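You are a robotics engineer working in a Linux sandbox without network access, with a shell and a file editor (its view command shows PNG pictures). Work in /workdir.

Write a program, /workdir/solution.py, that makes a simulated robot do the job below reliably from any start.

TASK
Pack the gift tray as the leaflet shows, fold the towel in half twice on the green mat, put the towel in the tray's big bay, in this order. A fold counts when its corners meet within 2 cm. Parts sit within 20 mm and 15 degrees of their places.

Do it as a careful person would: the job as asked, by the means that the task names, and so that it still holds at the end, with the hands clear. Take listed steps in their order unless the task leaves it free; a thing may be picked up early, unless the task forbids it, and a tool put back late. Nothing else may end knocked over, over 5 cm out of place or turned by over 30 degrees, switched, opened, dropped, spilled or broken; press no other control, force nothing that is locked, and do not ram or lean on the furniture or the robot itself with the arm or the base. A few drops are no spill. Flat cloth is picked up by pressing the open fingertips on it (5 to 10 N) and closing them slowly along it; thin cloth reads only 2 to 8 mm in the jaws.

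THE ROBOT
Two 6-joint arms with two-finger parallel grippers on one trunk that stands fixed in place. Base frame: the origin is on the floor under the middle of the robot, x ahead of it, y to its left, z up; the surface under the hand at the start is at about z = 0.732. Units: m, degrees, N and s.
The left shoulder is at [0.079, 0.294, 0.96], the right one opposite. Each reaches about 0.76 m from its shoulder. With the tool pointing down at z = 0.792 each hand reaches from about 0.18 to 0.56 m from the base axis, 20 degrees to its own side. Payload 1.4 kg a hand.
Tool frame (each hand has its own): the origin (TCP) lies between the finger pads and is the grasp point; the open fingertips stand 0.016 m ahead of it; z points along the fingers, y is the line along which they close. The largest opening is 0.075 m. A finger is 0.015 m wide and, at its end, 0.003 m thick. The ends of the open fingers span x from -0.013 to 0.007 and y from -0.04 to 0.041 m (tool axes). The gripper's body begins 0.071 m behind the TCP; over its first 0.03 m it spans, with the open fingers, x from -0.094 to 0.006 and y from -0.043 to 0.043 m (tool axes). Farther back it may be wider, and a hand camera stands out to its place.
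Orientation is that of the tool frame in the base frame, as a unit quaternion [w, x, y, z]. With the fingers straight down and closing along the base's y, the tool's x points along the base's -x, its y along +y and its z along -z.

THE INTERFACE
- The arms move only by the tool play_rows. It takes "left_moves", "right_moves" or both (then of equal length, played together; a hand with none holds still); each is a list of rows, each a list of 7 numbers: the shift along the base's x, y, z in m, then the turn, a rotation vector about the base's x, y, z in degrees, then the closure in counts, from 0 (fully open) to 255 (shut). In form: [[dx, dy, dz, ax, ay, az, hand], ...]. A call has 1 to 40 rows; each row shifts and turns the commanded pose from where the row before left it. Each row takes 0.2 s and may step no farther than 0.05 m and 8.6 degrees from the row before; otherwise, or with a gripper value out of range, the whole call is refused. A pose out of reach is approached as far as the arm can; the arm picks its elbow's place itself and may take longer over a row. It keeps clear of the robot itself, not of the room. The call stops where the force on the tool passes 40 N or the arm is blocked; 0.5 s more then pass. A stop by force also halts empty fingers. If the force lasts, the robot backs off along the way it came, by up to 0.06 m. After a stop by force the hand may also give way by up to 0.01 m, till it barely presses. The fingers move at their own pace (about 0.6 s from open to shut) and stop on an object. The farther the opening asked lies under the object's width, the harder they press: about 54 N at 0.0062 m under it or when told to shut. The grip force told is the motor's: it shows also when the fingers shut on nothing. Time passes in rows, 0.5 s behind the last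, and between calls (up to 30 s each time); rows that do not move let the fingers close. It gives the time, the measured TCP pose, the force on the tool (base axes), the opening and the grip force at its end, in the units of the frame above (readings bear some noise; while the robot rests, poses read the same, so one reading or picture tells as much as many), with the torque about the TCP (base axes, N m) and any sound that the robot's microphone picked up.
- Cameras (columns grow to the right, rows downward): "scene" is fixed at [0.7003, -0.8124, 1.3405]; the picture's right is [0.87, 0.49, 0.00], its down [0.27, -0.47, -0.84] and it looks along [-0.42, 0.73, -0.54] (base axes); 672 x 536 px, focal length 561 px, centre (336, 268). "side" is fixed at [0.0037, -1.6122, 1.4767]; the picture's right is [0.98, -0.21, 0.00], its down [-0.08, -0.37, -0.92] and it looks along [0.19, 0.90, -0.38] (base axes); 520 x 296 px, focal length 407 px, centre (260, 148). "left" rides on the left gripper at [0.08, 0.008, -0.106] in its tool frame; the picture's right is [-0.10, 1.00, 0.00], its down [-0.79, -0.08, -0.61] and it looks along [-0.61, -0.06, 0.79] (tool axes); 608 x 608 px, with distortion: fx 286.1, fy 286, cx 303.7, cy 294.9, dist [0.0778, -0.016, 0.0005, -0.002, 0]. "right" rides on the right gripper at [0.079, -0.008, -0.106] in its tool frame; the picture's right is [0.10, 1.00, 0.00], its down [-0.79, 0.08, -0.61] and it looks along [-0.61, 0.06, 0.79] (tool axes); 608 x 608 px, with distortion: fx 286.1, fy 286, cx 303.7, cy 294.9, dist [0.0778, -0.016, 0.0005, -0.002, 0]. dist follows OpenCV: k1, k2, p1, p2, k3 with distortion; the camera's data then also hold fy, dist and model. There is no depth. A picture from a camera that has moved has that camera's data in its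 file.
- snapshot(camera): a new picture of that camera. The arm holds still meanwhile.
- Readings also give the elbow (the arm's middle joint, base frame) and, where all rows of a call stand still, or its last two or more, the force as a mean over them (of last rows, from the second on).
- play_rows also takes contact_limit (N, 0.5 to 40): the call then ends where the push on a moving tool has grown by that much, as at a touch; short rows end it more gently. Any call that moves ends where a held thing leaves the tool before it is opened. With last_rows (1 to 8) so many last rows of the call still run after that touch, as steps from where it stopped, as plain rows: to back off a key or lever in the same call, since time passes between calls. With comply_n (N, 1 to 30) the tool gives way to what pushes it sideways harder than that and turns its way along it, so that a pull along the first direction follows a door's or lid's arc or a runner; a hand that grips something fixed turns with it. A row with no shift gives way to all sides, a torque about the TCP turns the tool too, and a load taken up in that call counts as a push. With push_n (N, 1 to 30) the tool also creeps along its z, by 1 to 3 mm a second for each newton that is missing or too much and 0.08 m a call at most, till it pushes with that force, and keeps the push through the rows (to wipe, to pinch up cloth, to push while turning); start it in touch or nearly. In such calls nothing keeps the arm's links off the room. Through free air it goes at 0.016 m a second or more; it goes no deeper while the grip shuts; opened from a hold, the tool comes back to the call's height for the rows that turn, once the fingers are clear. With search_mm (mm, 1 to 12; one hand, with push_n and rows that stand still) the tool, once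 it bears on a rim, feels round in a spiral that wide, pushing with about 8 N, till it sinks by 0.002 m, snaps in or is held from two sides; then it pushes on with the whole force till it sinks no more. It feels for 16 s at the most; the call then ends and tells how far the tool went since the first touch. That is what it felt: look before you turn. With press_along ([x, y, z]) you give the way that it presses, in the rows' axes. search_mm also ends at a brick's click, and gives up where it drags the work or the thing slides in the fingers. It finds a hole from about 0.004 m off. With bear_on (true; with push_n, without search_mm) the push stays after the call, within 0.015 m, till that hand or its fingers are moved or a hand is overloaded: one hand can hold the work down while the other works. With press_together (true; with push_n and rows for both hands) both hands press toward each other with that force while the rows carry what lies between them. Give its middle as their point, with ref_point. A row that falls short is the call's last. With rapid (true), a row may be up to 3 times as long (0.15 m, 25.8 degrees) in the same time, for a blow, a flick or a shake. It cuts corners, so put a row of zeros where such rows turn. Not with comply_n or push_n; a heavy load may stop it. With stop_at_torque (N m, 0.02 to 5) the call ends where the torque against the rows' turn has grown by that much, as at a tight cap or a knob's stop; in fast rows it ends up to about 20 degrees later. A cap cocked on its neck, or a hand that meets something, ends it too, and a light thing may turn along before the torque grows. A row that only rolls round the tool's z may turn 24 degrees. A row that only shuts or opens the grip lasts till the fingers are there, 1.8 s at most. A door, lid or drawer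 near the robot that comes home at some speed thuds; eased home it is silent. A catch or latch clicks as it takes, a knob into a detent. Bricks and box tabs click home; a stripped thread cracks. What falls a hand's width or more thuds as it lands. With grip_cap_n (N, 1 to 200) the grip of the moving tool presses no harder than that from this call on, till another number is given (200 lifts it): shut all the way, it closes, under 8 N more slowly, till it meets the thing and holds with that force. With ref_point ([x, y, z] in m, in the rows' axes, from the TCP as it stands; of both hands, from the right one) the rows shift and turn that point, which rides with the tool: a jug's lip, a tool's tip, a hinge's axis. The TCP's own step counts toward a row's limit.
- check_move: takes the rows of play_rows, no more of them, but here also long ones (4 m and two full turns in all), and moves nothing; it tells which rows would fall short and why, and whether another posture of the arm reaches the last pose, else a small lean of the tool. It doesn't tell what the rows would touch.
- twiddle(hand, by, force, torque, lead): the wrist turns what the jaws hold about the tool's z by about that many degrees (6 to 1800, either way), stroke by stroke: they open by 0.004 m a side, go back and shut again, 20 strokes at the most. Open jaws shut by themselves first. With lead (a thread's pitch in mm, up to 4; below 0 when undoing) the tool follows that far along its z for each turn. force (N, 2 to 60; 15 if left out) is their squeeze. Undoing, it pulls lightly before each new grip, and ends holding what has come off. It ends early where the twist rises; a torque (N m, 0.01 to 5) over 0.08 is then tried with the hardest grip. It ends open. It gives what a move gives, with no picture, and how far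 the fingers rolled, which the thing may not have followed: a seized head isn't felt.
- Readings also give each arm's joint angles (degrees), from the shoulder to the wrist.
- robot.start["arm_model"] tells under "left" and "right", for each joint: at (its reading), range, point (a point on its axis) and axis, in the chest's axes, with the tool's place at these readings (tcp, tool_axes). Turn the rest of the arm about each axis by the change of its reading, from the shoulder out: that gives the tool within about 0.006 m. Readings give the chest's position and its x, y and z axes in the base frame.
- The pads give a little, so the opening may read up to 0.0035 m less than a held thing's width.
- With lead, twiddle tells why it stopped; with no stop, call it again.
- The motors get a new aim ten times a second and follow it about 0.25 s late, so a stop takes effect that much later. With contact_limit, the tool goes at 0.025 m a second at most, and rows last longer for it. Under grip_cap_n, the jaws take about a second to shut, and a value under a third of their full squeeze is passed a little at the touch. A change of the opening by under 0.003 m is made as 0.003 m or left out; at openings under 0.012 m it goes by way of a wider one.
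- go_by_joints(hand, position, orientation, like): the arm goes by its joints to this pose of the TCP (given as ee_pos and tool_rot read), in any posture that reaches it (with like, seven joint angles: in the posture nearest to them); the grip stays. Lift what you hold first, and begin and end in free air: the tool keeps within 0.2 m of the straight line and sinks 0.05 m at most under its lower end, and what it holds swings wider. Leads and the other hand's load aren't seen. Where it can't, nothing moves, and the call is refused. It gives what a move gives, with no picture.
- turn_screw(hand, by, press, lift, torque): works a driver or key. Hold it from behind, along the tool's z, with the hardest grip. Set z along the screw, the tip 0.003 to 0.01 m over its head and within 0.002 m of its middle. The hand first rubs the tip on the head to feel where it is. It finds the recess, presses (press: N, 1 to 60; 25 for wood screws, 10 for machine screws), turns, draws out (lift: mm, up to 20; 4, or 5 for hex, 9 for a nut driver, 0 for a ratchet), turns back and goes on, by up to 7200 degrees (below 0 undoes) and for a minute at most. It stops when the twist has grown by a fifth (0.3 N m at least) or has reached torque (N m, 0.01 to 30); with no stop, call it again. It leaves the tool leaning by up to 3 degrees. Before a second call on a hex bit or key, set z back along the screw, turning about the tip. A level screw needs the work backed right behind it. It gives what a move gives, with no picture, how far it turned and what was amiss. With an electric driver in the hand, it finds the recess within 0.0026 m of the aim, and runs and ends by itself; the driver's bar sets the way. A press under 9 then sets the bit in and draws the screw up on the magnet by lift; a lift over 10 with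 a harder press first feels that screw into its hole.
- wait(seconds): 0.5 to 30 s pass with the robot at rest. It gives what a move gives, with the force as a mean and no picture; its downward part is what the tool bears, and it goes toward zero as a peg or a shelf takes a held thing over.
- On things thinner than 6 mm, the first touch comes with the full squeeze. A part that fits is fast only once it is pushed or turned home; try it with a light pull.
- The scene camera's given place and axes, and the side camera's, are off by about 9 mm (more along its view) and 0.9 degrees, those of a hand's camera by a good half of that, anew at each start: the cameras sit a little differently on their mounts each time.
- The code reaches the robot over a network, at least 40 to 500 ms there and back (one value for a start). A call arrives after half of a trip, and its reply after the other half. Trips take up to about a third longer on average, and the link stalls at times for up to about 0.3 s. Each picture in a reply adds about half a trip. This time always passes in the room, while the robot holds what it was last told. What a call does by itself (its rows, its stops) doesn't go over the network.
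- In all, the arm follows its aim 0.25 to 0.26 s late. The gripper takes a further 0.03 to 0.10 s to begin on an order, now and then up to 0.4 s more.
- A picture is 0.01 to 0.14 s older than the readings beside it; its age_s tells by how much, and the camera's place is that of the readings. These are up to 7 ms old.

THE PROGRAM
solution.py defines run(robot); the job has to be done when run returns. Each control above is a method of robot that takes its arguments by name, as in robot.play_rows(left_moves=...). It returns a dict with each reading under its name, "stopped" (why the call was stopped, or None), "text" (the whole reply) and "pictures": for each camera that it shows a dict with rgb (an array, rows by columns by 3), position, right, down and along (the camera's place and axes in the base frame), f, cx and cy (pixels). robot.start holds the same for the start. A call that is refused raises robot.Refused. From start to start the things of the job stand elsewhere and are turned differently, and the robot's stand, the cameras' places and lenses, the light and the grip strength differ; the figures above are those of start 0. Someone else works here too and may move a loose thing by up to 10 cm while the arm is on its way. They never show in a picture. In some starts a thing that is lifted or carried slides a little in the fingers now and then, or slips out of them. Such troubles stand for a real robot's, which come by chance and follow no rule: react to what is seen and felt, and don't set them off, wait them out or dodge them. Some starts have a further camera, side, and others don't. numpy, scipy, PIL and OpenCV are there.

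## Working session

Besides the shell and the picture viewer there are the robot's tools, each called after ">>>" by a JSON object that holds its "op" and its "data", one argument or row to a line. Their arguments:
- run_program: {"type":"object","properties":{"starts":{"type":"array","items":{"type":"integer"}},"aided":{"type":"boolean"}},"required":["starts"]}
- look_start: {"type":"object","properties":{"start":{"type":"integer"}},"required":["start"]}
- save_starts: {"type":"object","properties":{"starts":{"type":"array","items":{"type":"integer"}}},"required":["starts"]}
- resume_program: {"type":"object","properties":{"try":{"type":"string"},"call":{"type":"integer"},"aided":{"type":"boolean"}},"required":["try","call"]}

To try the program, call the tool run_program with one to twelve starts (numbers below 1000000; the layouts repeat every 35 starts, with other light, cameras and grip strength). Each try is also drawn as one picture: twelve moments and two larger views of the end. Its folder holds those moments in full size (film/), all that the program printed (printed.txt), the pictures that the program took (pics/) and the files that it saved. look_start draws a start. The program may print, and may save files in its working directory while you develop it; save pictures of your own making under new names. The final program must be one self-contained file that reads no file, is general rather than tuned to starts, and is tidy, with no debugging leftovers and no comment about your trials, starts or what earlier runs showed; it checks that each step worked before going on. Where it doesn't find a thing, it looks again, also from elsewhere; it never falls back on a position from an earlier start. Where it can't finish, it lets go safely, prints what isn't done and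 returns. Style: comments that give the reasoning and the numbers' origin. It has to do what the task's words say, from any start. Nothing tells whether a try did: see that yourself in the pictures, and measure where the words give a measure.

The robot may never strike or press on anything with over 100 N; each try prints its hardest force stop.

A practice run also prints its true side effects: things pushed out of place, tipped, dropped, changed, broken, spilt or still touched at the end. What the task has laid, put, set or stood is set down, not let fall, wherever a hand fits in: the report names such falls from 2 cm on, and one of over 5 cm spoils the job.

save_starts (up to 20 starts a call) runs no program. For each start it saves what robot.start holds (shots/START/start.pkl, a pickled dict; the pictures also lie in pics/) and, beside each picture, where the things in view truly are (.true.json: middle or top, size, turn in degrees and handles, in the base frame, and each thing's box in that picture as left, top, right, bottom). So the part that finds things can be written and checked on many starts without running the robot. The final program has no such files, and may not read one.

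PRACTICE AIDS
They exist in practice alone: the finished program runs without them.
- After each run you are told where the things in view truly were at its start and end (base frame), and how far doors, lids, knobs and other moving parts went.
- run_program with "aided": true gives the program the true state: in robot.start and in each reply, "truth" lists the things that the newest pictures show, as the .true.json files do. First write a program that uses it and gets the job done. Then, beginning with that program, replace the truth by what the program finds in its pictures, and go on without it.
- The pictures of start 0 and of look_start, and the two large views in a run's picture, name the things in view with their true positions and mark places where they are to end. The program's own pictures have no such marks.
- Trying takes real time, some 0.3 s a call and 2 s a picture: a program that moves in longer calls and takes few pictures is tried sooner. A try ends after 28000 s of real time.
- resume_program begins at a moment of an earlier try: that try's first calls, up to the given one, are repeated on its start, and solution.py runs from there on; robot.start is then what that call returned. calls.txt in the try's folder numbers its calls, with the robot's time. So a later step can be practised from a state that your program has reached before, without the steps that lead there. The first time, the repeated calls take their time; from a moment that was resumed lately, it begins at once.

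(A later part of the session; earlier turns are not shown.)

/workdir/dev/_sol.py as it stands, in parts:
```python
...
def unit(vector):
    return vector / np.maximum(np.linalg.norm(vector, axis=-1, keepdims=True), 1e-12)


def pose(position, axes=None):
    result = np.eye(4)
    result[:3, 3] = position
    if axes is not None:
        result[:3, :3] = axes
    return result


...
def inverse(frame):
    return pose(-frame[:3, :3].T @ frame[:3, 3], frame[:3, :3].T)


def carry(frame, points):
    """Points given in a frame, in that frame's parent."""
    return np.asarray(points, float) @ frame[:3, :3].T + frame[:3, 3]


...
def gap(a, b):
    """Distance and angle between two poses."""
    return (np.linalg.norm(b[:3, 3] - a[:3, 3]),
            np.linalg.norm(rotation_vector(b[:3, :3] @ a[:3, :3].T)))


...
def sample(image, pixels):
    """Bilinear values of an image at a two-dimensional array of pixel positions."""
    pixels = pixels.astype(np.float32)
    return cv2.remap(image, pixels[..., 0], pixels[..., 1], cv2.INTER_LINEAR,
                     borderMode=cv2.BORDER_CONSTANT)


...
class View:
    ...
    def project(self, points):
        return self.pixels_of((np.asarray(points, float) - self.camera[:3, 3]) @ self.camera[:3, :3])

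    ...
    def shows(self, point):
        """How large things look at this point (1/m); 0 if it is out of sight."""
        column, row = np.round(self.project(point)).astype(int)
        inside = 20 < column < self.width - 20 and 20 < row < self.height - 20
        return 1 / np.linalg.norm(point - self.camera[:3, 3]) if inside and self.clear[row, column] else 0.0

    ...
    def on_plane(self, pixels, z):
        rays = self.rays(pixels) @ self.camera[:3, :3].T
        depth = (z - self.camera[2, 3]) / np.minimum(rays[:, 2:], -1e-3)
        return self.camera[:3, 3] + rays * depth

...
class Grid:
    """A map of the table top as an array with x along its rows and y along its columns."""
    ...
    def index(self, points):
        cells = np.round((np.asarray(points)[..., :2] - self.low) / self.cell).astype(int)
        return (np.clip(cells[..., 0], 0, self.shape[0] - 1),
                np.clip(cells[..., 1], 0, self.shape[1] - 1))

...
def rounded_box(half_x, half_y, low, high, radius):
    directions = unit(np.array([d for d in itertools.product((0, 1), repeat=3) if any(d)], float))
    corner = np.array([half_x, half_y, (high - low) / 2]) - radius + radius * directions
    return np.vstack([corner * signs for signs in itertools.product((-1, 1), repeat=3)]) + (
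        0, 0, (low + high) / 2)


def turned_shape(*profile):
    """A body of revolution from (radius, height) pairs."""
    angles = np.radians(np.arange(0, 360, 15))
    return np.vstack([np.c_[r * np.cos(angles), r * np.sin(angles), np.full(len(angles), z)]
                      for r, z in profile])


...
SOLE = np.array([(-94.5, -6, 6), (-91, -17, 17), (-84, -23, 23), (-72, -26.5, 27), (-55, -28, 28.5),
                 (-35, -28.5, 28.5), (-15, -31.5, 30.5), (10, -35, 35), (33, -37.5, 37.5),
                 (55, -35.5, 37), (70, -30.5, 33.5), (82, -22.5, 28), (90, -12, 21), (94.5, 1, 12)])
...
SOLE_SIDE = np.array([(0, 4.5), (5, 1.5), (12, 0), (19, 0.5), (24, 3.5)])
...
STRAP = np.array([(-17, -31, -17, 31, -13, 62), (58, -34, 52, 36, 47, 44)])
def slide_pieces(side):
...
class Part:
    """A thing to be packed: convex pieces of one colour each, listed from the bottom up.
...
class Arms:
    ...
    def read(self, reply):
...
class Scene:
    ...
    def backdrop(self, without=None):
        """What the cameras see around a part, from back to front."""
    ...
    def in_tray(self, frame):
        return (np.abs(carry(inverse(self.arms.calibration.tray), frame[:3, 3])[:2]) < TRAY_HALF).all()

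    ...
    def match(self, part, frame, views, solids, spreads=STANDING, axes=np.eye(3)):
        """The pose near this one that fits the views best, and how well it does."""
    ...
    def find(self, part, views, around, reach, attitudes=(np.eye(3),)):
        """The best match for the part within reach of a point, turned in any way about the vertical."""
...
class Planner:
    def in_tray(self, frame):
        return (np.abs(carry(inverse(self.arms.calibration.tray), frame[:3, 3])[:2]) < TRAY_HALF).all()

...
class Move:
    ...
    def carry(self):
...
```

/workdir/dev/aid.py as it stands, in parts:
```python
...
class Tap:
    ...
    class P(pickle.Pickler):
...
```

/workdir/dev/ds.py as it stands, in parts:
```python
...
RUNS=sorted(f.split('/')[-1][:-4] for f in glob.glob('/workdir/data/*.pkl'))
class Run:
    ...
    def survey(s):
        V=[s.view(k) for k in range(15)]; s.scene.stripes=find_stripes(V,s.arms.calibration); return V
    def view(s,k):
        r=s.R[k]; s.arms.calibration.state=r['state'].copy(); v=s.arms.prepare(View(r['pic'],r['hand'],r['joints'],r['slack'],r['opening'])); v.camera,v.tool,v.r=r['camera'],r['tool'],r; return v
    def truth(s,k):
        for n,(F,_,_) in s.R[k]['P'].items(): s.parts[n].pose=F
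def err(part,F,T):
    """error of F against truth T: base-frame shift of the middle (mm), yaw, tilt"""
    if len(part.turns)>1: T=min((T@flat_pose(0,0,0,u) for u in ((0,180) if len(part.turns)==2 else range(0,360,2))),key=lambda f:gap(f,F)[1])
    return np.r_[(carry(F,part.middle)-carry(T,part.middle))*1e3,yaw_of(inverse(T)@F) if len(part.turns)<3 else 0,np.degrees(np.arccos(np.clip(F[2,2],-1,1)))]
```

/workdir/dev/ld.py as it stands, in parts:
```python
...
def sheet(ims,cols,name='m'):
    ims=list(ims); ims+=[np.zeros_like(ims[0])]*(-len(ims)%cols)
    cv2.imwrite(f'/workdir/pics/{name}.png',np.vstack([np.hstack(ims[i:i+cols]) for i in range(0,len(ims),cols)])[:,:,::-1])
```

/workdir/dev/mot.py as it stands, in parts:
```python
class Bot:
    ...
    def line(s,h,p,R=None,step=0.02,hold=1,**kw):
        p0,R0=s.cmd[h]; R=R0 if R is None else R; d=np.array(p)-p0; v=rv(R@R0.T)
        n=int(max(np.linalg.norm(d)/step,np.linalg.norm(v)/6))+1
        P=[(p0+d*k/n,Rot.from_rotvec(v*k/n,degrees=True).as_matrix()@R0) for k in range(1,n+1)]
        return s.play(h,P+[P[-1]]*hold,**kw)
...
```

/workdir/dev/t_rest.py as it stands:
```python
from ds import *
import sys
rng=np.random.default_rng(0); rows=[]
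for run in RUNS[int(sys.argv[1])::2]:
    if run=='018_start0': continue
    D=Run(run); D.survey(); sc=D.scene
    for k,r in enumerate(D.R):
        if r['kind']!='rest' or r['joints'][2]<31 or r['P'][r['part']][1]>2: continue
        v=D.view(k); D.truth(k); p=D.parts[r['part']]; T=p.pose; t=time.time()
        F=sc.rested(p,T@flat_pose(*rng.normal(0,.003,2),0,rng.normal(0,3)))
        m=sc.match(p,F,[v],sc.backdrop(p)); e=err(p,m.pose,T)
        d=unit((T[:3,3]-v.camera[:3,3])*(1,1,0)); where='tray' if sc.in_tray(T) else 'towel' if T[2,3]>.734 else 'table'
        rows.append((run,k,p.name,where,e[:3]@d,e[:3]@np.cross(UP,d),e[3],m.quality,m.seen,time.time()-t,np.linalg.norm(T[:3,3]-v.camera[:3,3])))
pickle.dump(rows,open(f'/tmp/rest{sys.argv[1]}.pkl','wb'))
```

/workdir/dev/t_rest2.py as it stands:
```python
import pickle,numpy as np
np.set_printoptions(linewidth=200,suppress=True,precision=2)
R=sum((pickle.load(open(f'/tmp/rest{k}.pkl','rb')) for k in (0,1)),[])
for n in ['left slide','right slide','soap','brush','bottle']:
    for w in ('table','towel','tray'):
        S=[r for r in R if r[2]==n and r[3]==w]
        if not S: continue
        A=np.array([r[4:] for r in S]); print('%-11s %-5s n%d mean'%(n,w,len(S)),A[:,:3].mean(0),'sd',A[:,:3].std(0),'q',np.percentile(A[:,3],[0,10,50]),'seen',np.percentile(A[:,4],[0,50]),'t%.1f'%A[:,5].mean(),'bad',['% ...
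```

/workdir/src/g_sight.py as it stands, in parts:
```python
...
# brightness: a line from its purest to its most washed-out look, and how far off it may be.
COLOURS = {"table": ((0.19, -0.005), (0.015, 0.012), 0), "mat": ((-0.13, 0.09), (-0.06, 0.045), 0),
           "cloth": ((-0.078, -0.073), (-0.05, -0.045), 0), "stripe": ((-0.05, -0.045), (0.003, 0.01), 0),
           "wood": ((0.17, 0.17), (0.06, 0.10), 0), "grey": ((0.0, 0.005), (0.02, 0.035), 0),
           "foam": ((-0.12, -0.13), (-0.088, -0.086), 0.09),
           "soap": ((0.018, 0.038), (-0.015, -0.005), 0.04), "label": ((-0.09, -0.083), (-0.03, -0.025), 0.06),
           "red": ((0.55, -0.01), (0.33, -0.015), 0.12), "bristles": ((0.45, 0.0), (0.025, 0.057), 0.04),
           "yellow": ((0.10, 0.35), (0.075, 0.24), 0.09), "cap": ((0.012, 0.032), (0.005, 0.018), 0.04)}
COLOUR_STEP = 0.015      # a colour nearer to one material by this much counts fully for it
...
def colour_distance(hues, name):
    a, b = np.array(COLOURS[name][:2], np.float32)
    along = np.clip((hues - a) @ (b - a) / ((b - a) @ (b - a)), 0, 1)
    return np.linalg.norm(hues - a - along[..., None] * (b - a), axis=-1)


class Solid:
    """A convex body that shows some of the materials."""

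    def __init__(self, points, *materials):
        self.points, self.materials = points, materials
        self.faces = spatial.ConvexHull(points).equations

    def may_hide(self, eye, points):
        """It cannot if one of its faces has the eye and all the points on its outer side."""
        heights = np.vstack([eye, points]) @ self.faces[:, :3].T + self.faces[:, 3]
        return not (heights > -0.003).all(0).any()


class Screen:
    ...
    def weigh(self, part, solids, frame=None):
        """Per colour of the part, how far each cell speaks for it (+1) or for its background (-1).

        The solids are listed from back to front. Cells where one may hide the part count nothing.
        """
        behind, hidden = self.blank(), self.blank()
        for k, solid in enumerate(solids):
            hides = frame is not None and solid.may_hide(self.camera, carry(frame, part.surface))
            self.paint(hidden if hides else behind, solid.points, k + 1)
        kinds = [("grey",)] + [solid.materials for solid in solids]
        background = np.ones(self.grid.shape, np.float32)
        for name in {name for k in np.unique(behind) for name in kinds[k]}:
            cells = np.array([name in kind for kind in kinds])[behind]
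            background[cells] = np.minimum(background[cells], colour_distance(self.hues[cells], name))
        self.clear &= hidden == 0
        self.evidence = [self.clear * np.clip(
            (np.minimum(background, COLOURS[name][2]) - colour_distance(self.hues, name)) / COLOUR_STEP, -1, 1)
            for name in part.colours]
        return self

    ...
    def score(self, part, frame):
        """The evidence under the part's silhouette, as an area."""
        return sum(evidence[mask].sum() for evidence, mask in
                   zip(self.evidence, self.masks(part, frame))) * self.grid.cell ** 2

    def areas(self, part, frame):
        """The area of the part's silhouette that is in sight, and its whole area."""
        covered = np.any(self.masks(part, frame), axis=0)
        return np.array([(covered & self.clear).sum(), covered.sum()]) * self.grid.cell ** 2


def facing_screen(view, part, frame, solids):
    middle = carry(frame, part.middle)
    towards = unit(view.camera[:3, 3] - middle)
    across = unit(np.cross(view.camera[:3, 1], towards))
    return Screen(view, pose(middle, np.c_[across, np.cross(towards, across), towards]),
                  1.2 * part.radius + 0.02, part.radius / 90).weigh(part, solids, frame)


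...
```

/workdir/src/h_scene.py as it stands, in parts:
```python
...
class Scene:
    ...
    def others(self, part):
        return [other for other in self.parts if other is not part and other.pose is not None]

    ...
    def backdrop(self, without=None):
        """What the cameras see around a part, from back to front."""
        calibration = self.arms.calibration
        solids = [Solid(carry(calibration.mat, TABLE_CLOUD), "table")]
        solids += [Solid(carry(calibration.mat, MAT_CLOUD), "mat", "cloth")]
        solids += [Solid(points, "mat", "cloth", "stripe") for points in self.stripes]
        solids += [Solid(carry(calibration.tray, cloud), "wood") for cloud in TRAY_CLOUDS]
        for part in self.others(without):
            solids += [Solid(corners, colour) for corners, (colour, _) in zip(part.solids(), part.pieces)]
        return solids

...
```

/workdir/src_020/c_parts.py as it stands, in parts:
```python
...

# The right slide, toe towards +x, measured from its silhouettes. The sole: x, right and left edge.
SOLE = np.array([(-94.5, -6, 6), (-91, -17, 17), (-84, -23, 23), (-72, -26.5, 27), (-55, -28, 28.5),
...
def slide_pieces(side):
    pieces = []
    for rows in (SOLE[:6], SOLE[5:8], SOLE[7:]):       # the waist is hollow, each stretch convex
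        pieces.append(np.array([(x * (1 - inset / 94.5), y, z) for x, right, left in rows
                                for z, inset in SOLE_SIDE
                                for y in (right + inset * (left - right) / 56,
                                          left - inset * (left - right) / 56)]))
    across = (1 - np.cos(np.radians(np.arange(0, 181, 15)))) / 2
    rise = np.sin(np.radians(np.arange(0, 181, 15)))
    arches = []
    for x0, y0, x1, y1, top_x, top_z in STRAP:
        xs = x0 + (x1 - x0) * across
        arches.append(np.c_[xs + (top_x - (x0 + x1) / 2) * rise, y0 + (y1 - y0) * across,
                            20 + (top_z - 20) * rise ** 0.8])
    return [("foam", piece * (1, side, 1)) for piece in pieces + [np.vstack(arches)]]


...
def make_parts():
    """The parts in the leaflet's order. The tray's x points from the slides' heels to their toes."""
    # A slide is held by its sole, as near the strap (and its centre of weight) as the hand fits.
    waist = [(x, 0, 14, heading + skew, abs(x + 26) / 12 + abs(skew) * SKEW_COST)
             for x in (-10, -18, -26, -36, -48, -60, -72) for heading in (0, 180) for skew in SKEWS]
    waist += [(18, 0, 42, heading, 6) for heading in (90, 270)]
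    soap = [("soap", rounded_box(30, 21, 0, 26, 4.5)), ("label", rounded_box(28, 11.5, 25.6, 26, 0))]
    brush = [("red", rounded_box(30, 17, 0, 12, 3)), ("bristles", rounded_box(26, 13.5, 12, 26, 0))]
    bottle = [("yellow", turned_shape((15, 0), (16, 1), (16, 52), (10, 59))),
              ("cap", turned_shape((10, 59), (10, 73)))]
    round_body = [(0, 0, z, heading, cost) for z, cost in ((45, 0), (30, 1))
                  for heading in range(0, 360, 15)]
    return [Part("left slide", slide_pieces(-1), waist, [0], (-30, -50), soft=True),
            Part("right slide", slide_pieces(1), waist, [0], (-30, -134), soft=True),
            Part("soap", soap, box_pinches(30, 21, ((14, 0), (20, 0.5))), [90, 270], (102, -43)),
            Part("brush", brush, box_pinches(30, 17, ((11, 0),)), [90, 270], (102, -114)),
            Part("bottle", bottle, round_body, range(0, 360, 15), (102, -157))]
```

```bash
cd /workdir; python3 - <<'E'
s=open('src/g_sight.py').read()
s=s.replace('"table": ((0.19, -0.005), (0.015, 0.012), 0)','"table": ((0.33, -0.012), (0.015, 0.012), 0)').replace('"red": ((0.55, -0.01), (0.33, -0.015), 0.12)','"red": ((0.60, -0.01), (0.38, -0.015), 0.16)')
open('src/g_sight.py','w').write(s)
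E
cd dev; cat > t_fit.py <<'E'
from ds import *
import sys,sol
name=sys.argv[1]; S=[]
class Shape:
    def __init__(s,pieces): s.pieces=[(c,p*1e-3) for c,p in pieces]; s.colours=list(dict.fromkeys(c for c,_ in pieces))
    solids=Part.solids
for run in RUNS:
    if run=='018_start0': continue
    D=Run(run); V=D.survey(); sc=D.scene; n=0
    for k,r in enumerate(D.R):
        for pn in ([p for p in D.parts if name in p]):
            if pn not in r['P'] or r['P'][pn][1]>2 or r['joints'][2]<48: continue
            if k>=15 and r['kind']!='rest': continue
            F=r['P'][pn][0]; c=carry(F,D.parts[pn].middle); dist=np.linalg.norm(c-r['camera'][:3,3])
            if name=='slide' and F[2,3]>.734 and not sc.in_tray(F): continue
            if dist>(.33 if name=='slide' else .25) or (k>=15 and r['part']!=pn and k%4): continue
            v=V[k] if k<15 else D.view(k); D.truth(k); p=D.parts[pn]
            if not v.shows(c): continue
            s=facing_screen(v,p,F,sc.backdrop(p)); a=s.areas(p,F)
            if a[0]/a[1]>.5 and s.score(p,F)/a[0]>.4: del s.hues, s.grid.points; S.append((s,F,-1 if 'left' in pn else 1))
print(len(S),flush=True)
if name=='slide':
    x0=np.r_[sol.SOLE.ravel(),sol.SOLE_SIDE.ravel(),sol.STRAP.ravel()].astype(float); a,b=sol.SOLE.size,sol.SOLE.size+sol.SOLE_SIDE.size
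    def make(x,side): sol.SOLE,sol.SOLE_SIDE,sol.STRAP=x[:a].reshape(-1,3),x[a:b].reshape(-1,2),x[b:].reshape(2,-1); return Shape(slide_pieces(side))
    free=[k for k in range(len(x0)) if not (k<a and k%3==0 and 0<k<a-3) and k not in (a,a+2,a+4,a+5,a+6)]
elif name=='soap':
    x0=np.array([30,21,26,4.5,28,11.5]); make=lambda x,_: Shape([("soap", rounded_box(x[0],x[1],0,x[2],x[3])), ("label", rounded_box(x[4],x[5],x[2]-.4,x[2],0))]); free=range(6)
elif name=='brush':
    x0=np.array([30,17,12,3,26,13.5,26,0.]); make=lambda x,_: Shape([("red", rounded_box(x[0],x[1],x[7],x[2],x[3])), ("bristles", rounded_box(x[4],x[5],x[2],x[6],0))]); free=range(8)
else:
    x0=np.array([15,16,52,10,59,73.]); make=lambda x,_: Shape([("yellow", turned_shape((x[0],0),(x[1],1),(x[1],x[2]),(x[3],x[4]))),("cap", turned_shape((x[3],x[4]),(x[3],x[5])))]); free=range(6)
S=S[::max(1,len(S)//110)]
def f(x):
    M={s:make(x,s) for s in (1,-1)}; return np.mean([s.score(M[side],F) for s,F,side in S])*1e6-.01*np.sum((x-x0)**2)
x=x0.copy(); best=f(x); print(best)
for step in (2,2,1,1,.5):
    for k in free:
        for sg in (1,-1):
            while True:
                y=x.copy(); y[k]+=sg*step; g=f(y)
                if g<=best: break
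                x,best=y,g
    print(step,best,flush=True)
print(name,x0.tolist(),'\n',x.tolist())
E
(timeout 560 python3 t_fit.py slide > /tmp/slide.txt 2>&1 & for n in soap brush bottle; do python3 t_fit.py $n | tail -3; done; wait); cat /tmp/slide.txt
```

```text
0.5 1603.3853530690167
soap [30.0, 21.0, 26.0, 4.5, 28.0, 11.5] 
 [30.0, 21.0, 26.0, 5.0, 29.5, 11.5]
0.5 1450.5504328412926
brush [30.0, 17.0, 12.0, 3.0, 26.0, 13.5, 26.0, 0.0] 
 [29.0, 16.5, 10.0, 4.5, 26.5, 14.5, 23.0, 0.5]
0.5 1363.352166860738
bottle [15.0, 16.0, 52.0, 10.0, 59.0, 73.0] 
 [13.5, 15.0, 50.0, 10.0, 58.5, 71.5]
140
8367.40921653665
2 8476.95913590104
2 8483.288847664542
1 8502.934732090325
1 8507.991722048448
0.5 8513.512305817894
slide [-94.5, -6.0, 6.0, -91.0, -17.0, 17.0, -84.0, -23.0, 23.0, -72.0, -26.5, 27.0, -55.0, -28.0, 28.5, -35.0, -28.5, 28.5, -15.0, -31.5, 30.5, 10.0, -35.0, 35.0, 33.0, -37.5, 37.5, 55.0, -35.5, 37.0, 70.0, -30.5, 33.5, 82.0, -22.5, 28.0, 90.0, -12.0, 21.0, 94.5, 1.0, 12.0, 0.0, 4.5, 5.0, 1.5, 12.0, 0.0, 19.0, 0.5, 24.0, 3.5, -17.0, -31.0, -17.0, 31.0, -13.0, 62.0, 58.0, -34.0, 52.0, 36.0, 47.0, 44.0] 
 [-94.5, -7.0, 7.5, -91.0, -17.5, 18.5, -84.0, -24.0, 24.0, -72.0, -28.5, 28.5, -55.0, -27.0, 29.0, -35.0, -28.5, 27.5, -15.0, -32.0, 30.5, 10.0, -35.5, 35.0, 33.0, -36.5, 38.0, 55.0, -36.0, 39.0, 70.0, -32.5, 32.5, 82.0, -27.0, 32.0, 90.0, -21.0, 25.0, 98.0, -5.0, 11.5, 0.0, 4.0, 5.0, 1.5, 12.0, 0.0, 19.0, 0.5, 26.5, 4.5, -15.5, -29.0, -10.0, 31.0, -12.0, 60.0, 56.0, -30.0, 51.0, 38.0, 42.0, 39.0]
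```

```bash
cd /workdir; python3 - <<'E'
s=open('src/c_parts.py').read()
a=s.index('# The right slide, toe'); b=s.index('    across = (1 - np.cos')
s=s[:a]+'''# The right slide, toe towards +x, measured from its silhouettes. The sole: x, its right and left
# edge, its bottom and top.
SOLE = np.array([(-94.5, -7, 7, 0, 25), (-91, -18, 18, 0, 25), (-84, -24, 24, 0, 25), (-72, -28, 28, 0, 25),
                 (-55, -28, 28.5, 0, 25), (-35, -28.5, 28, 0, 25), (-15, -32, 30.5, 0, 25),
                 (10, -35.5, 35, 0, 25), (33, -37, 37.5, 0, 25), (55, -36, 37.5, 0, 25),
                 (70, -32, 33.5, 0, 25), (82, -25, 30, 0, 25), (90, -16, 23, 0, 25), (94.5, -3, 12, 0, 25)])
# Its side: share of its height, and how far it is drawn in there.
SOLE_SIDE = np.array([(0, 4), (0.2, 1.5), (0.5, 0), (0.8, 0.5), (1, 4)])
# The strap's rear and front arch: x and y of the right foot, of the left foot, x and z of the top.
STRAP = np.array([(-16, -30, -12, 31, -12, 61), (57, -32, 51, 37, 44, 41)])


def slide_pieces(side):
    pieces = []
    for rows in (SOLE[:6], SOLE[5:8], SOLE[7:]):       # the waist is hollow, each stretch convex
        pieces.append(np.array([(x * (1 - inset / 94.5), y, low + share * (high - low))
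                                for x, right, left, low, high in rows for share, inset in SOLE_SIDE
                                for y in (right + inset * (left - right) / 56,
                                          left - inset * (left - right) / 56)]))
'''+s[b:]
s=s.replace('rounded_box(30, 21, 0, 26, 4.5)), ("label", rounded_box(28, 11.5,','rounded_box(30, 21, 0, 26, 5)), ("label", rounded_box(29, 11.5,')
s=s.replace('rounded_box(30, 17, 0, 12, 3)), ("bristles", rounded_box(26, 13.5, 12, 26, 0))','rounded_box(29.5, 16.5, 0, 10.5, 4.5)), ("bristles", rounded_box(26.5, 14.5, 10, 24, 0))')
s=s.replace('turned_shape((15, 0), (16, 1), (16, 52), (10, 59))','turned_shape((13.5, 0), (15.3, 1.5), (15.3, 50), (10, 58.5))').replace('turned_shape((10, 59), (10, 73))','turned_shape((10, 58.5), (10, 72))')
open('src/c_parts.py','w').write(s)
s=open('dev/t_fit.py').read()
s=s.replace('x[:a].reshape(-1,3)','x[:a].reshape(-1,5)').replace("free=[k for k in range(len(x0)) if not (k<a and k%3==0 and 0<k<a-3) and k not in (a,a+2,a+4,a+5,a+6)]","free=[k for k in range(len(x0)) if not (k<a and k%5==0) and k not in (a,a+2,a+4,a+5,a+6,a+8)]")
s=s.replace("-.01*np.sum((x-x0)**2)","-.01*np.sum((x-x0)**2)-(.05*np.sum(np.diff((x-x0)[:a].reshape(-1,5),axis=0)**2) if name=='slide' else 0)").replace("(2,2,1,1,.5)","(2,2,2,1,1,1,.5,.5)")
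s+="\nif name=='slide': print(x[:a].reshape(-1,5)); print(x[a:b]); print(x[b:])"
open('dev/t_fit.py','w').write(s)
E
cd dev; timeout 570 python3 t_fit.py slide | tail -22 | cut -c1-150
```

```text
1 8586.769899215853
1 8587.428747476597
0.5 8590.883225704476
0.5 8591.722557667981
slide [-94.5, -7.0, 7.0, 0.0, 25.0, -91.0, -18.0, 18.0, 0.0, 25.0, -84.0, -24.0, 24.0, 0.0, 25.0, -72.0, -28.0, 28.0, 0.0, 25.0, -55.0, -28.0, 28.5, 0
 [-94.5, -7.0, 7.0, 1.0, 26.0, -91.0, -17.5, 18.0, -1.0, 26.0, -84.0, -24.0, 24.0, -4.5, 25.0, -72.0, -29.0, 29.0, -4.0, 21.0, -55.0, -29.5, 29.5, -3.
[[-94.5  -7.    7.    1.   26. ]
 [-91.  -17.5  18.   -1.   26. ]
 [-84.  -24.   24.   -4.5  25. ]
 [-72.  -29.   29.   -4.   21. ]
 [-55.  -29.5  29.5  -3.   21.5]
 [-35.  -29.5  28.   -0.5  19. ]
 [-15.  -32.   30.5   0.   21. ]
 [ 10.  -35.5  35.    0.   21. ]
 [ 33.  -37.   38.   -1.   21. ]
 [ 55.  -36.   38.5   0.   22.5]
 [ 70.  -32.   35.5   0.5  24. ]
 [ 82.  -26.   30.    2.5  26. ]
 [ 90.  -17.   22.5   4.   27.5]
 [ 94.5  -3.5  11.5   4.5  28.5]]
[0.  5.5 0.2 1.5 0.5 0.  0.8 0.5 1.  4. ]
[-14.  -29.  -10.   31.  -12.   61.   54.  -32.   51.   37.   42.   40.5]
```

```bash
cd /workdir; python3 - <<'E'
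s=open('src/c_parts.py').read()
a=s.index('SOLE = np.array'); b=s.index('# Its side:')
s=s[:a]+'''SOLE = np.array([(-94.5, -7, 7, 2, 26), (-91, -17.5, 18, 1, 26), (-84, -24, 24, 0, 25),
                 (-72, -28.5, 28.5, 0, 23), (-55, -29, 29, 0, 21.5), (-35, -29, 28.5, 0, 21),
                 (-15, -32, 30.5, 0, 21), (10, -35.5, 35, 0, 21), (33, -37, 38, 0, 21),
                 (55, -36, 38, 0, 22.5), (70, -32, 35, 0.5, 24), (82, -26, 30, 2.5, 26),
                 (90, -17, 22.5, 4, 27.5), (94.5, -3.5, 11.5, 4.5, 28.5)])
'''+s[b:]
s=s.replace('(-16, -30, -12, 31, -12, 61), (57, -32, 51, 37, 44, 41)','(-14, -30, -11, 31, -12, 61), (54, -32, 51, 37, 42, 41)')
open('src/c_parts.py','w').write(s)
E
cd dev; sed -i "s/r\['joints'\]\[2\]<31/r['joints'][2]<45/" t_rest.py; (python3 t_rest.py 0 & python3 t_rest.py 1; wait); python3 t_rest2.py
cat > t_find.py <<'E'
from ds import *
import sys
for run in RUNS[int(sys.argv[1])::2]:
    D=Run(run); V=D.survey(); sc=D.scene; t=time.time(); P=D.R[14]['P']; c=carry(D.arms.calibration.mat,(.08,.28,0)); o=[]
    L,R,soap,brush,bottle=sc.parts
    for p in (bottle,brush,L,R,soap):
        m=sc.find(p,V,c,.28); p.pose=m.pose
        if p in(L,R):
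            n=min(('left slide','right slide'),key=lambda n:gap(P[n][0],m.pose)[0]); keep=p.pose; p.pose=None
            near=sorted(V,key=lambda v:-v.shows(carry(keep,p.middle)))[:4]; B=sc.backdrop(p); ms=[sc.match(q,keep,near,B) for q in (L,R)]; p.pose=keep
            mm=ms[n[0]=='r']; o.append('%s %s q%.2f LR%+.0f'%(n[0],err(p,mm.pose,P[n][0])[[0,1,3]].round(),mm.quality,(ms[0].score-ms[1].score)*1e6))
        else: o.append('%s %s q%.2f'%(p.name[:2],err(p,m.pose,P[p.name][0])[[0,1,3]].round(),m.quality))
    print(run,*o,'%.0fs'%(time.time()-t),flush=True)
E
(python3 t_find.py 0 & python3 t_find.py 1; wait)
```

```text
left slide  table n48 mean [-0.02  1.28  0.19] sd [1.48 0.95 0.43] q [0.96 0.97 0.99] seen [0.61 0.94] t0.0 bad ['018_start10:17', '020_start7:15']
left slide  towel n24 mean [-1.51  0.56  0.06] sd [2.89 1.97 1.07] q [0.27 0.42 0.64] seen [0.65 1.  ] t0.1 bad ['020_start1:20', '020_start1:21', '020_start8:20', '020_start11:20', '020_start4:20']
left slide  tray  n8 mean [3.61 1.04 0.49] sd [0.92 1.06 0.49] q [0.65 0.82 0.93] seen [1. 1.] t0.1 bad ['020_start4:26', '020_start7:26', '020_start9:41']
right slide table n52 mean [-0.57  0.13 -0.22] sd [0.49 0.44 0.35] q [0.96 0.98 0.99] seen [0.63 1.  ] t0.0 bad []
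right slide towel n24 mean [-1.    0.93 -0.34] sd [2.78 1.44 1.52] q [0.25 0.3  0.52] seen [0.62 1.  ] t0.1 bad ['020_start1:32', '020_start1:33', '020_start2:32', '020_start8:32', '020_start8:33']
right slide tray  n8 mean [ 4.19 -0.01  0.26] sd [0.87 0.93 0.5 ] q [0.69 0.83 0.91] seen [1. 1.] t0.1 bad ['020_start5:38', '020_start11:38', '020_start4:38', '020_start7:38', '020_start9:53']
soap        table n8 mean [-0.94  1.45  0.33] sd [1.72 1.11 0.19] q [0.46 0.68 0.87] seen [1. 1.] t0.1 bad ['020_start5:40']
soap        towel n30 mean [ 0.21 -0.3  -0.13] sd [1.33 0.89 0.56] q [0.3  0.47 0.56] seen [1. 1.] t0.1 bad ['020_start9:66']
soap        tray  n9 mean [ 1.46  1.5  -0.24] sd [1.23 0.84 0.77] q [0.34 0.52 0.85] seen [0.75 0.82] t0.1 bad ['018_start18:49']
brush       table n17 mean [-0.52  0.74 -0.45] sd [1.3  1.02 0.85] q [0.78 0.8  0.88] seen [1. 1.] t0.1 bad []
brush       towel n33 mean [ 1.45 -0.14 -0.26] sd [1.13 0.91 0.79] q [0.64 0.66 0.78] seen [1. 1.] t0.1 bad ['020_start11:56', '020_start7:56']
brush       tray  n9 mean [-2.04  0.03  0.91] sd [2.96 1.3  1.35] q [0.35 0.41 0.65] seen [0.68 0.82] t0.1 bad ['020_start2:62']
bottle      table n18 mean [-0.82  0.41  0.  ] sd [0.69 0.72 0.  ] q [0.79 0.81 0.85] seen [1. 1.] t0.1 bad []
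bottle      towel n35 mean [ 0.79 -0.22  0.  ] sd [0.77 0.72 0.  ] q [0.58 0.76 0.84] seen [1. 1.] t0.1 bad []
bottle      tray  n9 mean [-0.84  0.85  0.  ] sd [1.06 1.19 0.  ] q [0.42 0.61 0.71] seen [0.93 0.99] t0.1 bad []
017_start21 bo [ 418. -453.    0.] q-0.66 br [-1. -0. -2.] q0.96 r [-0.  0. -0.] q1.00 LR-398 l [1. 1. 1.] q0.99 LR+361 so [-0.  1.  0.] q0.91 5s
017_start12 bo [ 378. -523.    0.] q-0.53 br [1. 0. 1.] q0.63 r [ 1.  1. -1.] q0.98 LR-413 l [-1.  1.  0.] q0.90 LR+240 so [-0.  1.  0.] q0.94 6s
018_start10 bo [-1.  1.  0.] q0.89 br [-0.  0.  0.] q0.85 r [-0. -0. -1.] q0.99 LR-479 l [-0. -0.  1.] q0.91 LR+287 so [1. 0. 0.] q0.85 6s
018_start0 bo [-1.  1.  0.] q0.57 br [-0. -1. -2.] q0.75 l [-0.  0.  1.] q0.96 LR+222 r [-0.  1. -1.] q0.91 LR-506 so [-1.  0. -0.] q0.84 6s
018_start24 bo [0. 1. 0.] q0.03 br [-0.  0.  0.] q0.53 l [0. 2. 0.] q0.98 LR+514 r [0. 1. 0.] q0.95 LR-305 so [ 1.  2. -0.] q0.81 5s
018_start18 bo [-0.  1.  0.] q0.82 br [ 2.  0. -1.] q0.85 r [0. 1. 0.] q0.98 LR-454 l [-0.  1.  1.] q0.97 LR+277 so [ 148. -356.   86.] q0.53 6s
020_start11 bo [-0.  1.  0.] q0.68 br [ 1. -1. -2.] q0.69 l [-1.  0.  0.] q0.98 LR+205 r [-0.  1.  0.] q0.84 LR-218 so [-0.  0.  0.] q0.75 5s
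020_start1 bo [-1.  1.  0.] q0.80 br [1. 1. 1.] q0.81 r [-1.  0. -0.] q0.97 LR-574 l [0. 1. 1.] q0.96 LR+149 so [1. 0. 2.] q0.64 5s
020_start4 bo [-0.  0.  0.] q0.87 br [-1.  0.  2.] q0.80 r [ 0.  1. -0.] q0.96 LR-501 l [-1.  0. -0.] q0.97 LR+173 so [ 0.  2. -1.] q0.82 6s
020_start2 bo [-0.  1.  0.] q0.72 br [ 0. -0. -0.] q0.75 l [-0.  2. -0.] q0.94 LR+156 r [-0.  3.  1.] q0.91 LR-304 so [ 1.  1. -0.] q0.62 4s
020_start7 bo [-0.  0.  0.] q0.90 br [ 379. -392.   80.] q0.33 r [-0.  1. -1.] q0.97 LR-510 l [0. 1. 1.] q0.97 LR+358 so [ 0.  1. -0.] q0.92 6s
020_start5 bo [-1. -0.  0.] q0.71 br [ 1. -1.  0.] q0.71 r [0. 1. 0.] q0.96 LR-397 l [-0.  1.  0.] q0.92 LR+173 so [-0.  1. -1.] q0.80 6s
020_start9 bo [-0.  1.  0.] q0.86 br [ 0.  1. -1.] q0.96 r [ 0.  1. -0.] q0.98 LR-397 l [ 0.  1. -0.] q0.96 LR+237 so [ 1. -0. -1.] q0.85 5s
020_start8 bo [-2.  0.  0.] q0.84 br [-1.  0. -0.] q0.65 r [-0.  1.  0.] q0.98 LR-449 l [-0. -0.  0.] q0.96 LR+215 so [-0.  1.  0.] q0.86 5s
```

```bash
cd /workdir; python3 - <<'E'
s=open('src/g_sight.py').read()
s=s.replace('''        self.evidence = [self.clear * np.clip(
            (np.minimum(background, COLOURS[name][2]) - colour_distance(self.hues, name)) / COLOUR_STEP, -1, 1)
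            for name in part.colours]
''','''        # A colour that is neither's, as of a side lit by its surroundings, counts hardly at all.
        lowest = np.interp(background, (0.025, 0.05), (-1, -0.1))
        self.evidence = []
        for name in part.colours:
            lead = np.minimum(background, COLOURS[name][2]) - colour_distance(self.hues, name)
            self.evidence.append(np.float32(self.clear * np.clip(lead / COLOUR_STEP, lowest, 1)))
''')
s=s.replace('''            hides = frame is not None and solid.may_hide(self.camera, carry(frame, part.surface))
''','''            hides = not solid.materials or (
                frame is not None and solid.may_hide(self.camera, carry(frame, part.surface)))
''').replace('''    """A convex body that shows some of the materials."""''','''    """A convex body that shows some of the materials; with none given, it may show anything."""''')
open('src/g_sight.py','w').write(s)
s=open('src/h_scene.py').read()
s=s.replace('''        for part in self.others(without):
            solids += [Solid(corners, colour)''','''        solids += [Solid(corners) for corners in self.surroundings[:1]]      # the leaflet shows the parts too
        for part in self.others(without):
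            solids += [Solid(corners, colour)''')
open('src/h_scene.py','w').write(s)
E
cd dev; sed -i 's/for p in (bottle,brush,L,R,soap)/for p in (L,R,bottle,brush,soap)/' t_find.py;  (python3 t_rest.py 0 & python3 t_rest.py 1; wait); python3 t_rest2.py; (python3 t_find.py 0 & python3 t_find.py 1; wait)
```

```text
left slide  table n48 mean [0.15 1.3  0.26] sd [1.81 0.96 0.44] q [0.96 0.98 0.99] seen [0.62 0.94] t0.0 bad ['018_start18:15', '018_start10:17', '020_start7:15']
left slide  towel n24 mean [-1.54  0.6   0.1 ] sd [2.88 1.99 1.1 ] q [0.27 0.42 0.64] seen [0.65 1.  ] t0.0 bad ['020_start1:20', '020_start1:21', '020_start8:20', '020_start11:20', '020_start4:20']
left slide  tray  n8 mean [2.86 1.08 0.45] sd [0.64 1.16 0.57] q [0.75 0.88 0.94] seen [0.99 1.  ] t0.0 bad ['020_start4:26', '020_start7:26']
right slide table n52 mean [-0.86  0.09 -0.25] sd [0.52 0.47 0.38] q [0.97 0.98 0.99] seen [0.63 1.  ] t0.0 bad []
right slide towel n24 mean [-0.95  0.9  -0.37] sd [2.83 1.46 1.67] q [0.25 0.3  0.52] seen [0.62 1.  ] t0.0 bad ['020_start1:32', '020_start1:33', '020_start2:32', '020_start8:32', '020_start8:33']
right slide tray  n8 mean [ 3.06 -0.07  0.19] sd [0.56 0.96 0.31] q [0.78 0.88 0.93] seen [0.99 1.  ] t0.0 bad []
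soap        table n8 mean [-0.45  1.49  0.13] sd [1.33 1.1  0.43] q [0.47 0.7  0.88] seen [1. 1.] t0.0 bad ['020_start5:40']
soap        towel n30 mean [ 0.21 -0.3  -0.13] sd [1.33 0.89 0.56] q [0.3  0.47 0.56] seen [1. 1.] t0.1 bad ['020_start9:66']
soap        tray  n9 mean [ 1.51  1.5  -0.06] sd [1.37 0.85 0.58] q [0.49 0.56 0.86] seen [0.76 0.82] t0.0 bad ['018_start18:49']
brush       table n17 mean [-0.52  0.71 -0.5 ] sd [1.3  1.03 0.84] q [0.8  0.82 0.88] seen [1. 1.] t0.0 bad []
brush       towel n33 mean [ 0.48 -0.2  -0.52] sd [1.17 0.93 0.88] q [0.68 0.72 0.82] seen [1. 1.] t0.1 bad []
brush       tray  n9 mean [-2.27  0.05 -0.25] sd [2.97 1.18 1.25] q [0.42 0.46 0.66] seen [0.69 0.82] t0.0 bad ['020_start2:62', '020_start5:64', '020_start11:62']
bottle      table n18 mean [-1.17  0.38  0.  ] sd [0.73 0.72 0.  ] q [0.81 0.83 0.87] seen [1. 1.] t0.0 bad []
bottle      towel n35 mean [ 0.53 -0.24  0.  ] sd [0.73 0.73 0.  ] q [0.7  0.81 0.88] seen [1. 1.] t0.1 bad []
bottle      tray  n9 mean [-1.19  0.9   0.  ] sd [1.07 1.24 0.  ] q [0.49 0.66 0.77] seen [0.93 0.98] t0.0 bad []
017_start21 r [-0.  1. -0.] q1.00 LR-242 l [1. 1. 1.] q0.99 LR+337 bo [-1.  4.  0.] q0.47 br [-1. -0. -2.] q0.96 so [0. 1. 1.] q0.91 5s
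017_start12 r [ 1.  1. -1.] q0.98 LR-392 l [-1.  1.  0.] q0.93 LR+193 bo [-1.  2.  0.] q0.44 br [1. 0. 1.] q0.64 so [-0.  1.  0.] q0.94 5s
018_start10 r [-1. -0. -0.] q0.99 LR-323 l [-1. -1.  0.] q0.94 LR-14 bo [-1.  1.  0.] q0.91 br [-0.  0.  1.] q0.85 so [1. 0. 0.] q0.86 5s
018_start0 r [ 0.  1. -1.] q0.98 LR-412 l [-0. -0.  0.] q0.97 LR+134 bo [-1.  1.  0.] q0.93 br [-0. -1. -2.] q0.75 so [-1.  1. -0.] q0.84 5s
018_start24 l [-0.  3.  0.] q0.98 LR+266 r [1. 0. 0.] q0.96 LR-262 bo [-0.  1.  0.] q0.61 br [-0.  0.  0.] q0.54 so [ 1.  2. -0.] q0.82 4s
018_start18 r [1. 1. 0.] q0.99 LR-373 l [-0.  1.  1.] q0.98 LR+205 bo [-1.  1.  0.] q0.85 br [ 2.  0. -2.] q0.85 so [1. 2. 1.] q0.86 5s
020_start11 l [0. 0. 0.] q0.99 LR+123 r [ 0.  1. -0.] q0.86 LR-233 bo [-1.  1.  0.] q0.72 br [ 1. -1. -2.] q0.72 so [-0.  0.  0.] q0.75 5s
020_start1 r [-1.  0. -0.] q0.98 LR-428 l [0. 1. 1.] q0.97 LR-67 bo [-1.  1.  0.] q0.83 br [1. 1. 1.] q0.81 so [ 2. -1.  2.] q0.65 4s
020_start2 r [-0.  2.  1.] q0.96 LR-34 l [-0.  2. -0.] q0.95 LR-24 bo [-1.  1.  0.] q0.74 br [ 0. -0. -0.] q0.75 so [ 1.  1. -0.] q0.62 4s
020_start4 r [-0.  1.  0.] q0.97 LR-356 l [-1.  0. -0.] q0.98 LR+97 bo [-0.  0.  0.] q0.90 br [-0.  1.  0.] q0.81 so [ 0.  2. -1.] q0.82 5s
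020_start5 r [1. 1. 0.] q0.97 LR-336 l [0. 0. 0.] q0.94 LR+167 bo [-1. -0.  0.] q0.75 br [ 0. -2. -0.] q0.72 so [-1.  1.  0.] q0.80 4s
020_start7 r [-0.  1. -0.] q0.98 LR-371 l [0. 1. 1.] q0.98 LR+334 bo [-0.  0.  0.] q0.93 br [ 408. -391.  -70.] q0.00 so [ 1.  1. -0.] q0.92 5s
020_start8 r [-0.  1. -0.] q0.99 LR-269 l [ 0. -0. -0.] q0.97 LR+173 bo [-2.  0.  0.] q0.87 br [-0. -1.  0.] q0.68 so [-0.  1. -0.] q0.86 5s
020_start9 r [0. 1. 0.] q0.98 LR-275 l [ 1.  1. -0.] q0.97 LR-93 bo [-0.  1.  0.] q0.89 br [ 0.  1. -1.] q0.96 so [ 1. -0. -1.] q0.86 5s
```

```bash
cd /workdir/dev; cat > t_lr.py <<'E'
from ds import *
import sys
for run in RUNS[int(sys.argv[1])::2]:
    D=Run(run); V=D.survey(); sc=D.scene; D.truth(14); L,R=sc.parts[:2]; o=[]
    for p in (L,R):
        B=sc.backdrop(p); d=[]
        for k,v in enumerate(V):
            if not v.shows(carry(p.pose,p.middle)): continue
            ms=[sc.match(q,p.pose,[v],B) for q in (L,R)]
            if ms[0].seen>.8: d.append((k,int((ms[0].score-ms[1].score)*1e6)))
        o.append('%s %d %s'%(p.name[0],sum(x for _,x in d),' '.join('%d:%d'%x for x in d)))
    print(run,*o,sep=' | ',flush=True)
E
(python3 t_lr.py 0 & python3 t_lr.py 1; wait)
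cat > t_x.py <<'E'
from ds import *
ims=[]
for run in ('020_start2','020_start9','020_start1'):
    D=Run(run); V=D.survey(); D.truth(14)
    for p in D.scene.parts[:2]:
        c=carry(p.pose,p.middle); v=max(V,key=lambda v:(v.shows(c)>0)*unit(v.camera[:3,3]-c)[2])
        g=Grid((-.11,-.055),(.11,.055),.0005); im=sample(v.rgb,v.project(carry(p.pose,np.dstack([g.points,np.full(g.shape,.015)]))))
        for pts in p.solids()[:3]:
            u=(carry(inverse(p.pose),v.on_plane(v.project(pts),p.pose[2,3]+.015))[:,:2]-g.low)/g.cell; cv2.polylines(im,[cv2.convexHull(u[:,::-1].astype(np.int32))],True,(255,255,0),1)
        ims.append(im[::-1,::-1])
sheet(ims,6)
E
python3 t_x.py
```

```text
017_start12 | l 0  | r -190 7:-75 9:-94 11:-21
017_start21 | l 201 7:229 9:-28 | r -179 2:39 7:-92 9:-61 10:-65 11:0
018_start0 | l 179 7:191 9:-12 | r -291 6:-13 7:-99 9:-166 11:-13
018_start10 | l 28 7:29 9:-1 | r -273 7:-83 9:-180 11:-10
018_start18 | l 237 7:237 9:0 | r -312 7:-68 9:-203 11:-41
018_start24 | l 269 0:88 1:48 8:68 9:65 | r -242 7:-104 9:-93 11:-45
020_start1 | l -38 7:28 9:-66 | r -322 7:-81 9:-216 11:-25
020_start11 | l 147 7:144 9:3 | r -230 7:-106 9:-112 11:-12
020_start2 | l -3 7:9 9:-7 11:-5 | r -147 7:-67 9:-84 11:4
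020_start4 | l 200 7:196 9:4 | r -201 7:-113 9:-187 11:99
020_start5 | l 119 0:141 9:-22 | r -297 7:-161 9:-137 11:1
020_start7 | l 182 7:197 9:-15 | r -86 7:-54 9:-141 11:109
020_start8 | l 196 7:195 9:1 | r -332 6:-22 7:-102 9:-178 11:-30
020_start9 | l -79 7:1 9:-80 | r -275 7:-98 9:-156 11:-21
```

View /workdir/pics/m.png

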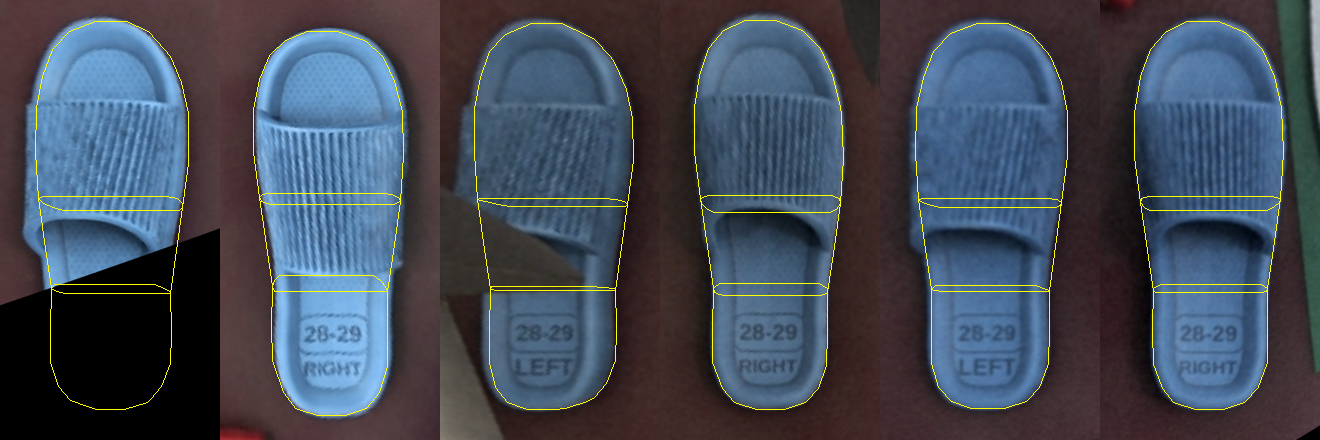

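```bash
cd /workdir/dev; cat > t_x.py <<'E'
from ds import *
acc={0:[],1:[]}
g=Grid((-.095,-.026),(-.04,.026),.00025)
for run in RUNS:
    D=Run(run); D.survey()
    for k,r in enumerate(D.R):
        if r['kind']=='rest' and 'slide' in r['part']:
            v=D.view(k); D.truth(k); p=D.parts[r['part']]; c=carry(p.pose,(-.07,0,.018))
            if v.shows(c)>5 and unit(v.camera[:3,3]-c)[2]>.85:
                F=D.scene.match(p,p.pose,[v],D.scene.backdrop(p)).pose
                im=sample(v.brightness,v.project(carry(F,np.dstack([g.points,np.full(g.shape,.016)]))))[::-1,::-1]; im=np.log(im+1); im=im-cv2.GaussianBlur(im,(0,0),12); acc['right' in p.name].append(im)
ims=[]
for s in (0,1):
    ref=acc[s][0][20:-20,20:-20]; A=[];sh=[]
    for im in acc[s]:
        r=cv2.matchTemplate(im,ref,cv2.TM_CCOEFF_NORMED); i,j=np.unravel_index(r.argmax(),r.shape); A.append(np.roll(im,(20-i,20-j),(0,1))); sh.append((i-20,j-20))
    print(len(A),np.mean(sh,0)/4,np.std(sh,0)/4); m=np.roll(np.mean(A,0),tuple(np.mean(sh,0).astype(int)),(0,1)); im=cv2.resize(np.clip(150+m*700,0,255).astype(np.uint8),None,fx=2.5,fy=2.5); im=np.dstack([im]*3)
    for t in range(0,55,5): cv2.line(im,(t*10+10,0),(t*10+10,10),(255,0,0)); cv2.line(im,(0,t*10),(10,t*10),(255,0,0))
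    ims.append(im)
sheet(ims,2)
E
python3 t_x.py
```

```text
39 [-0.7692  0.8269] [1.7699 1.2649]
72 [-0.3229  0.2986] [1.1832 1.4152]
```

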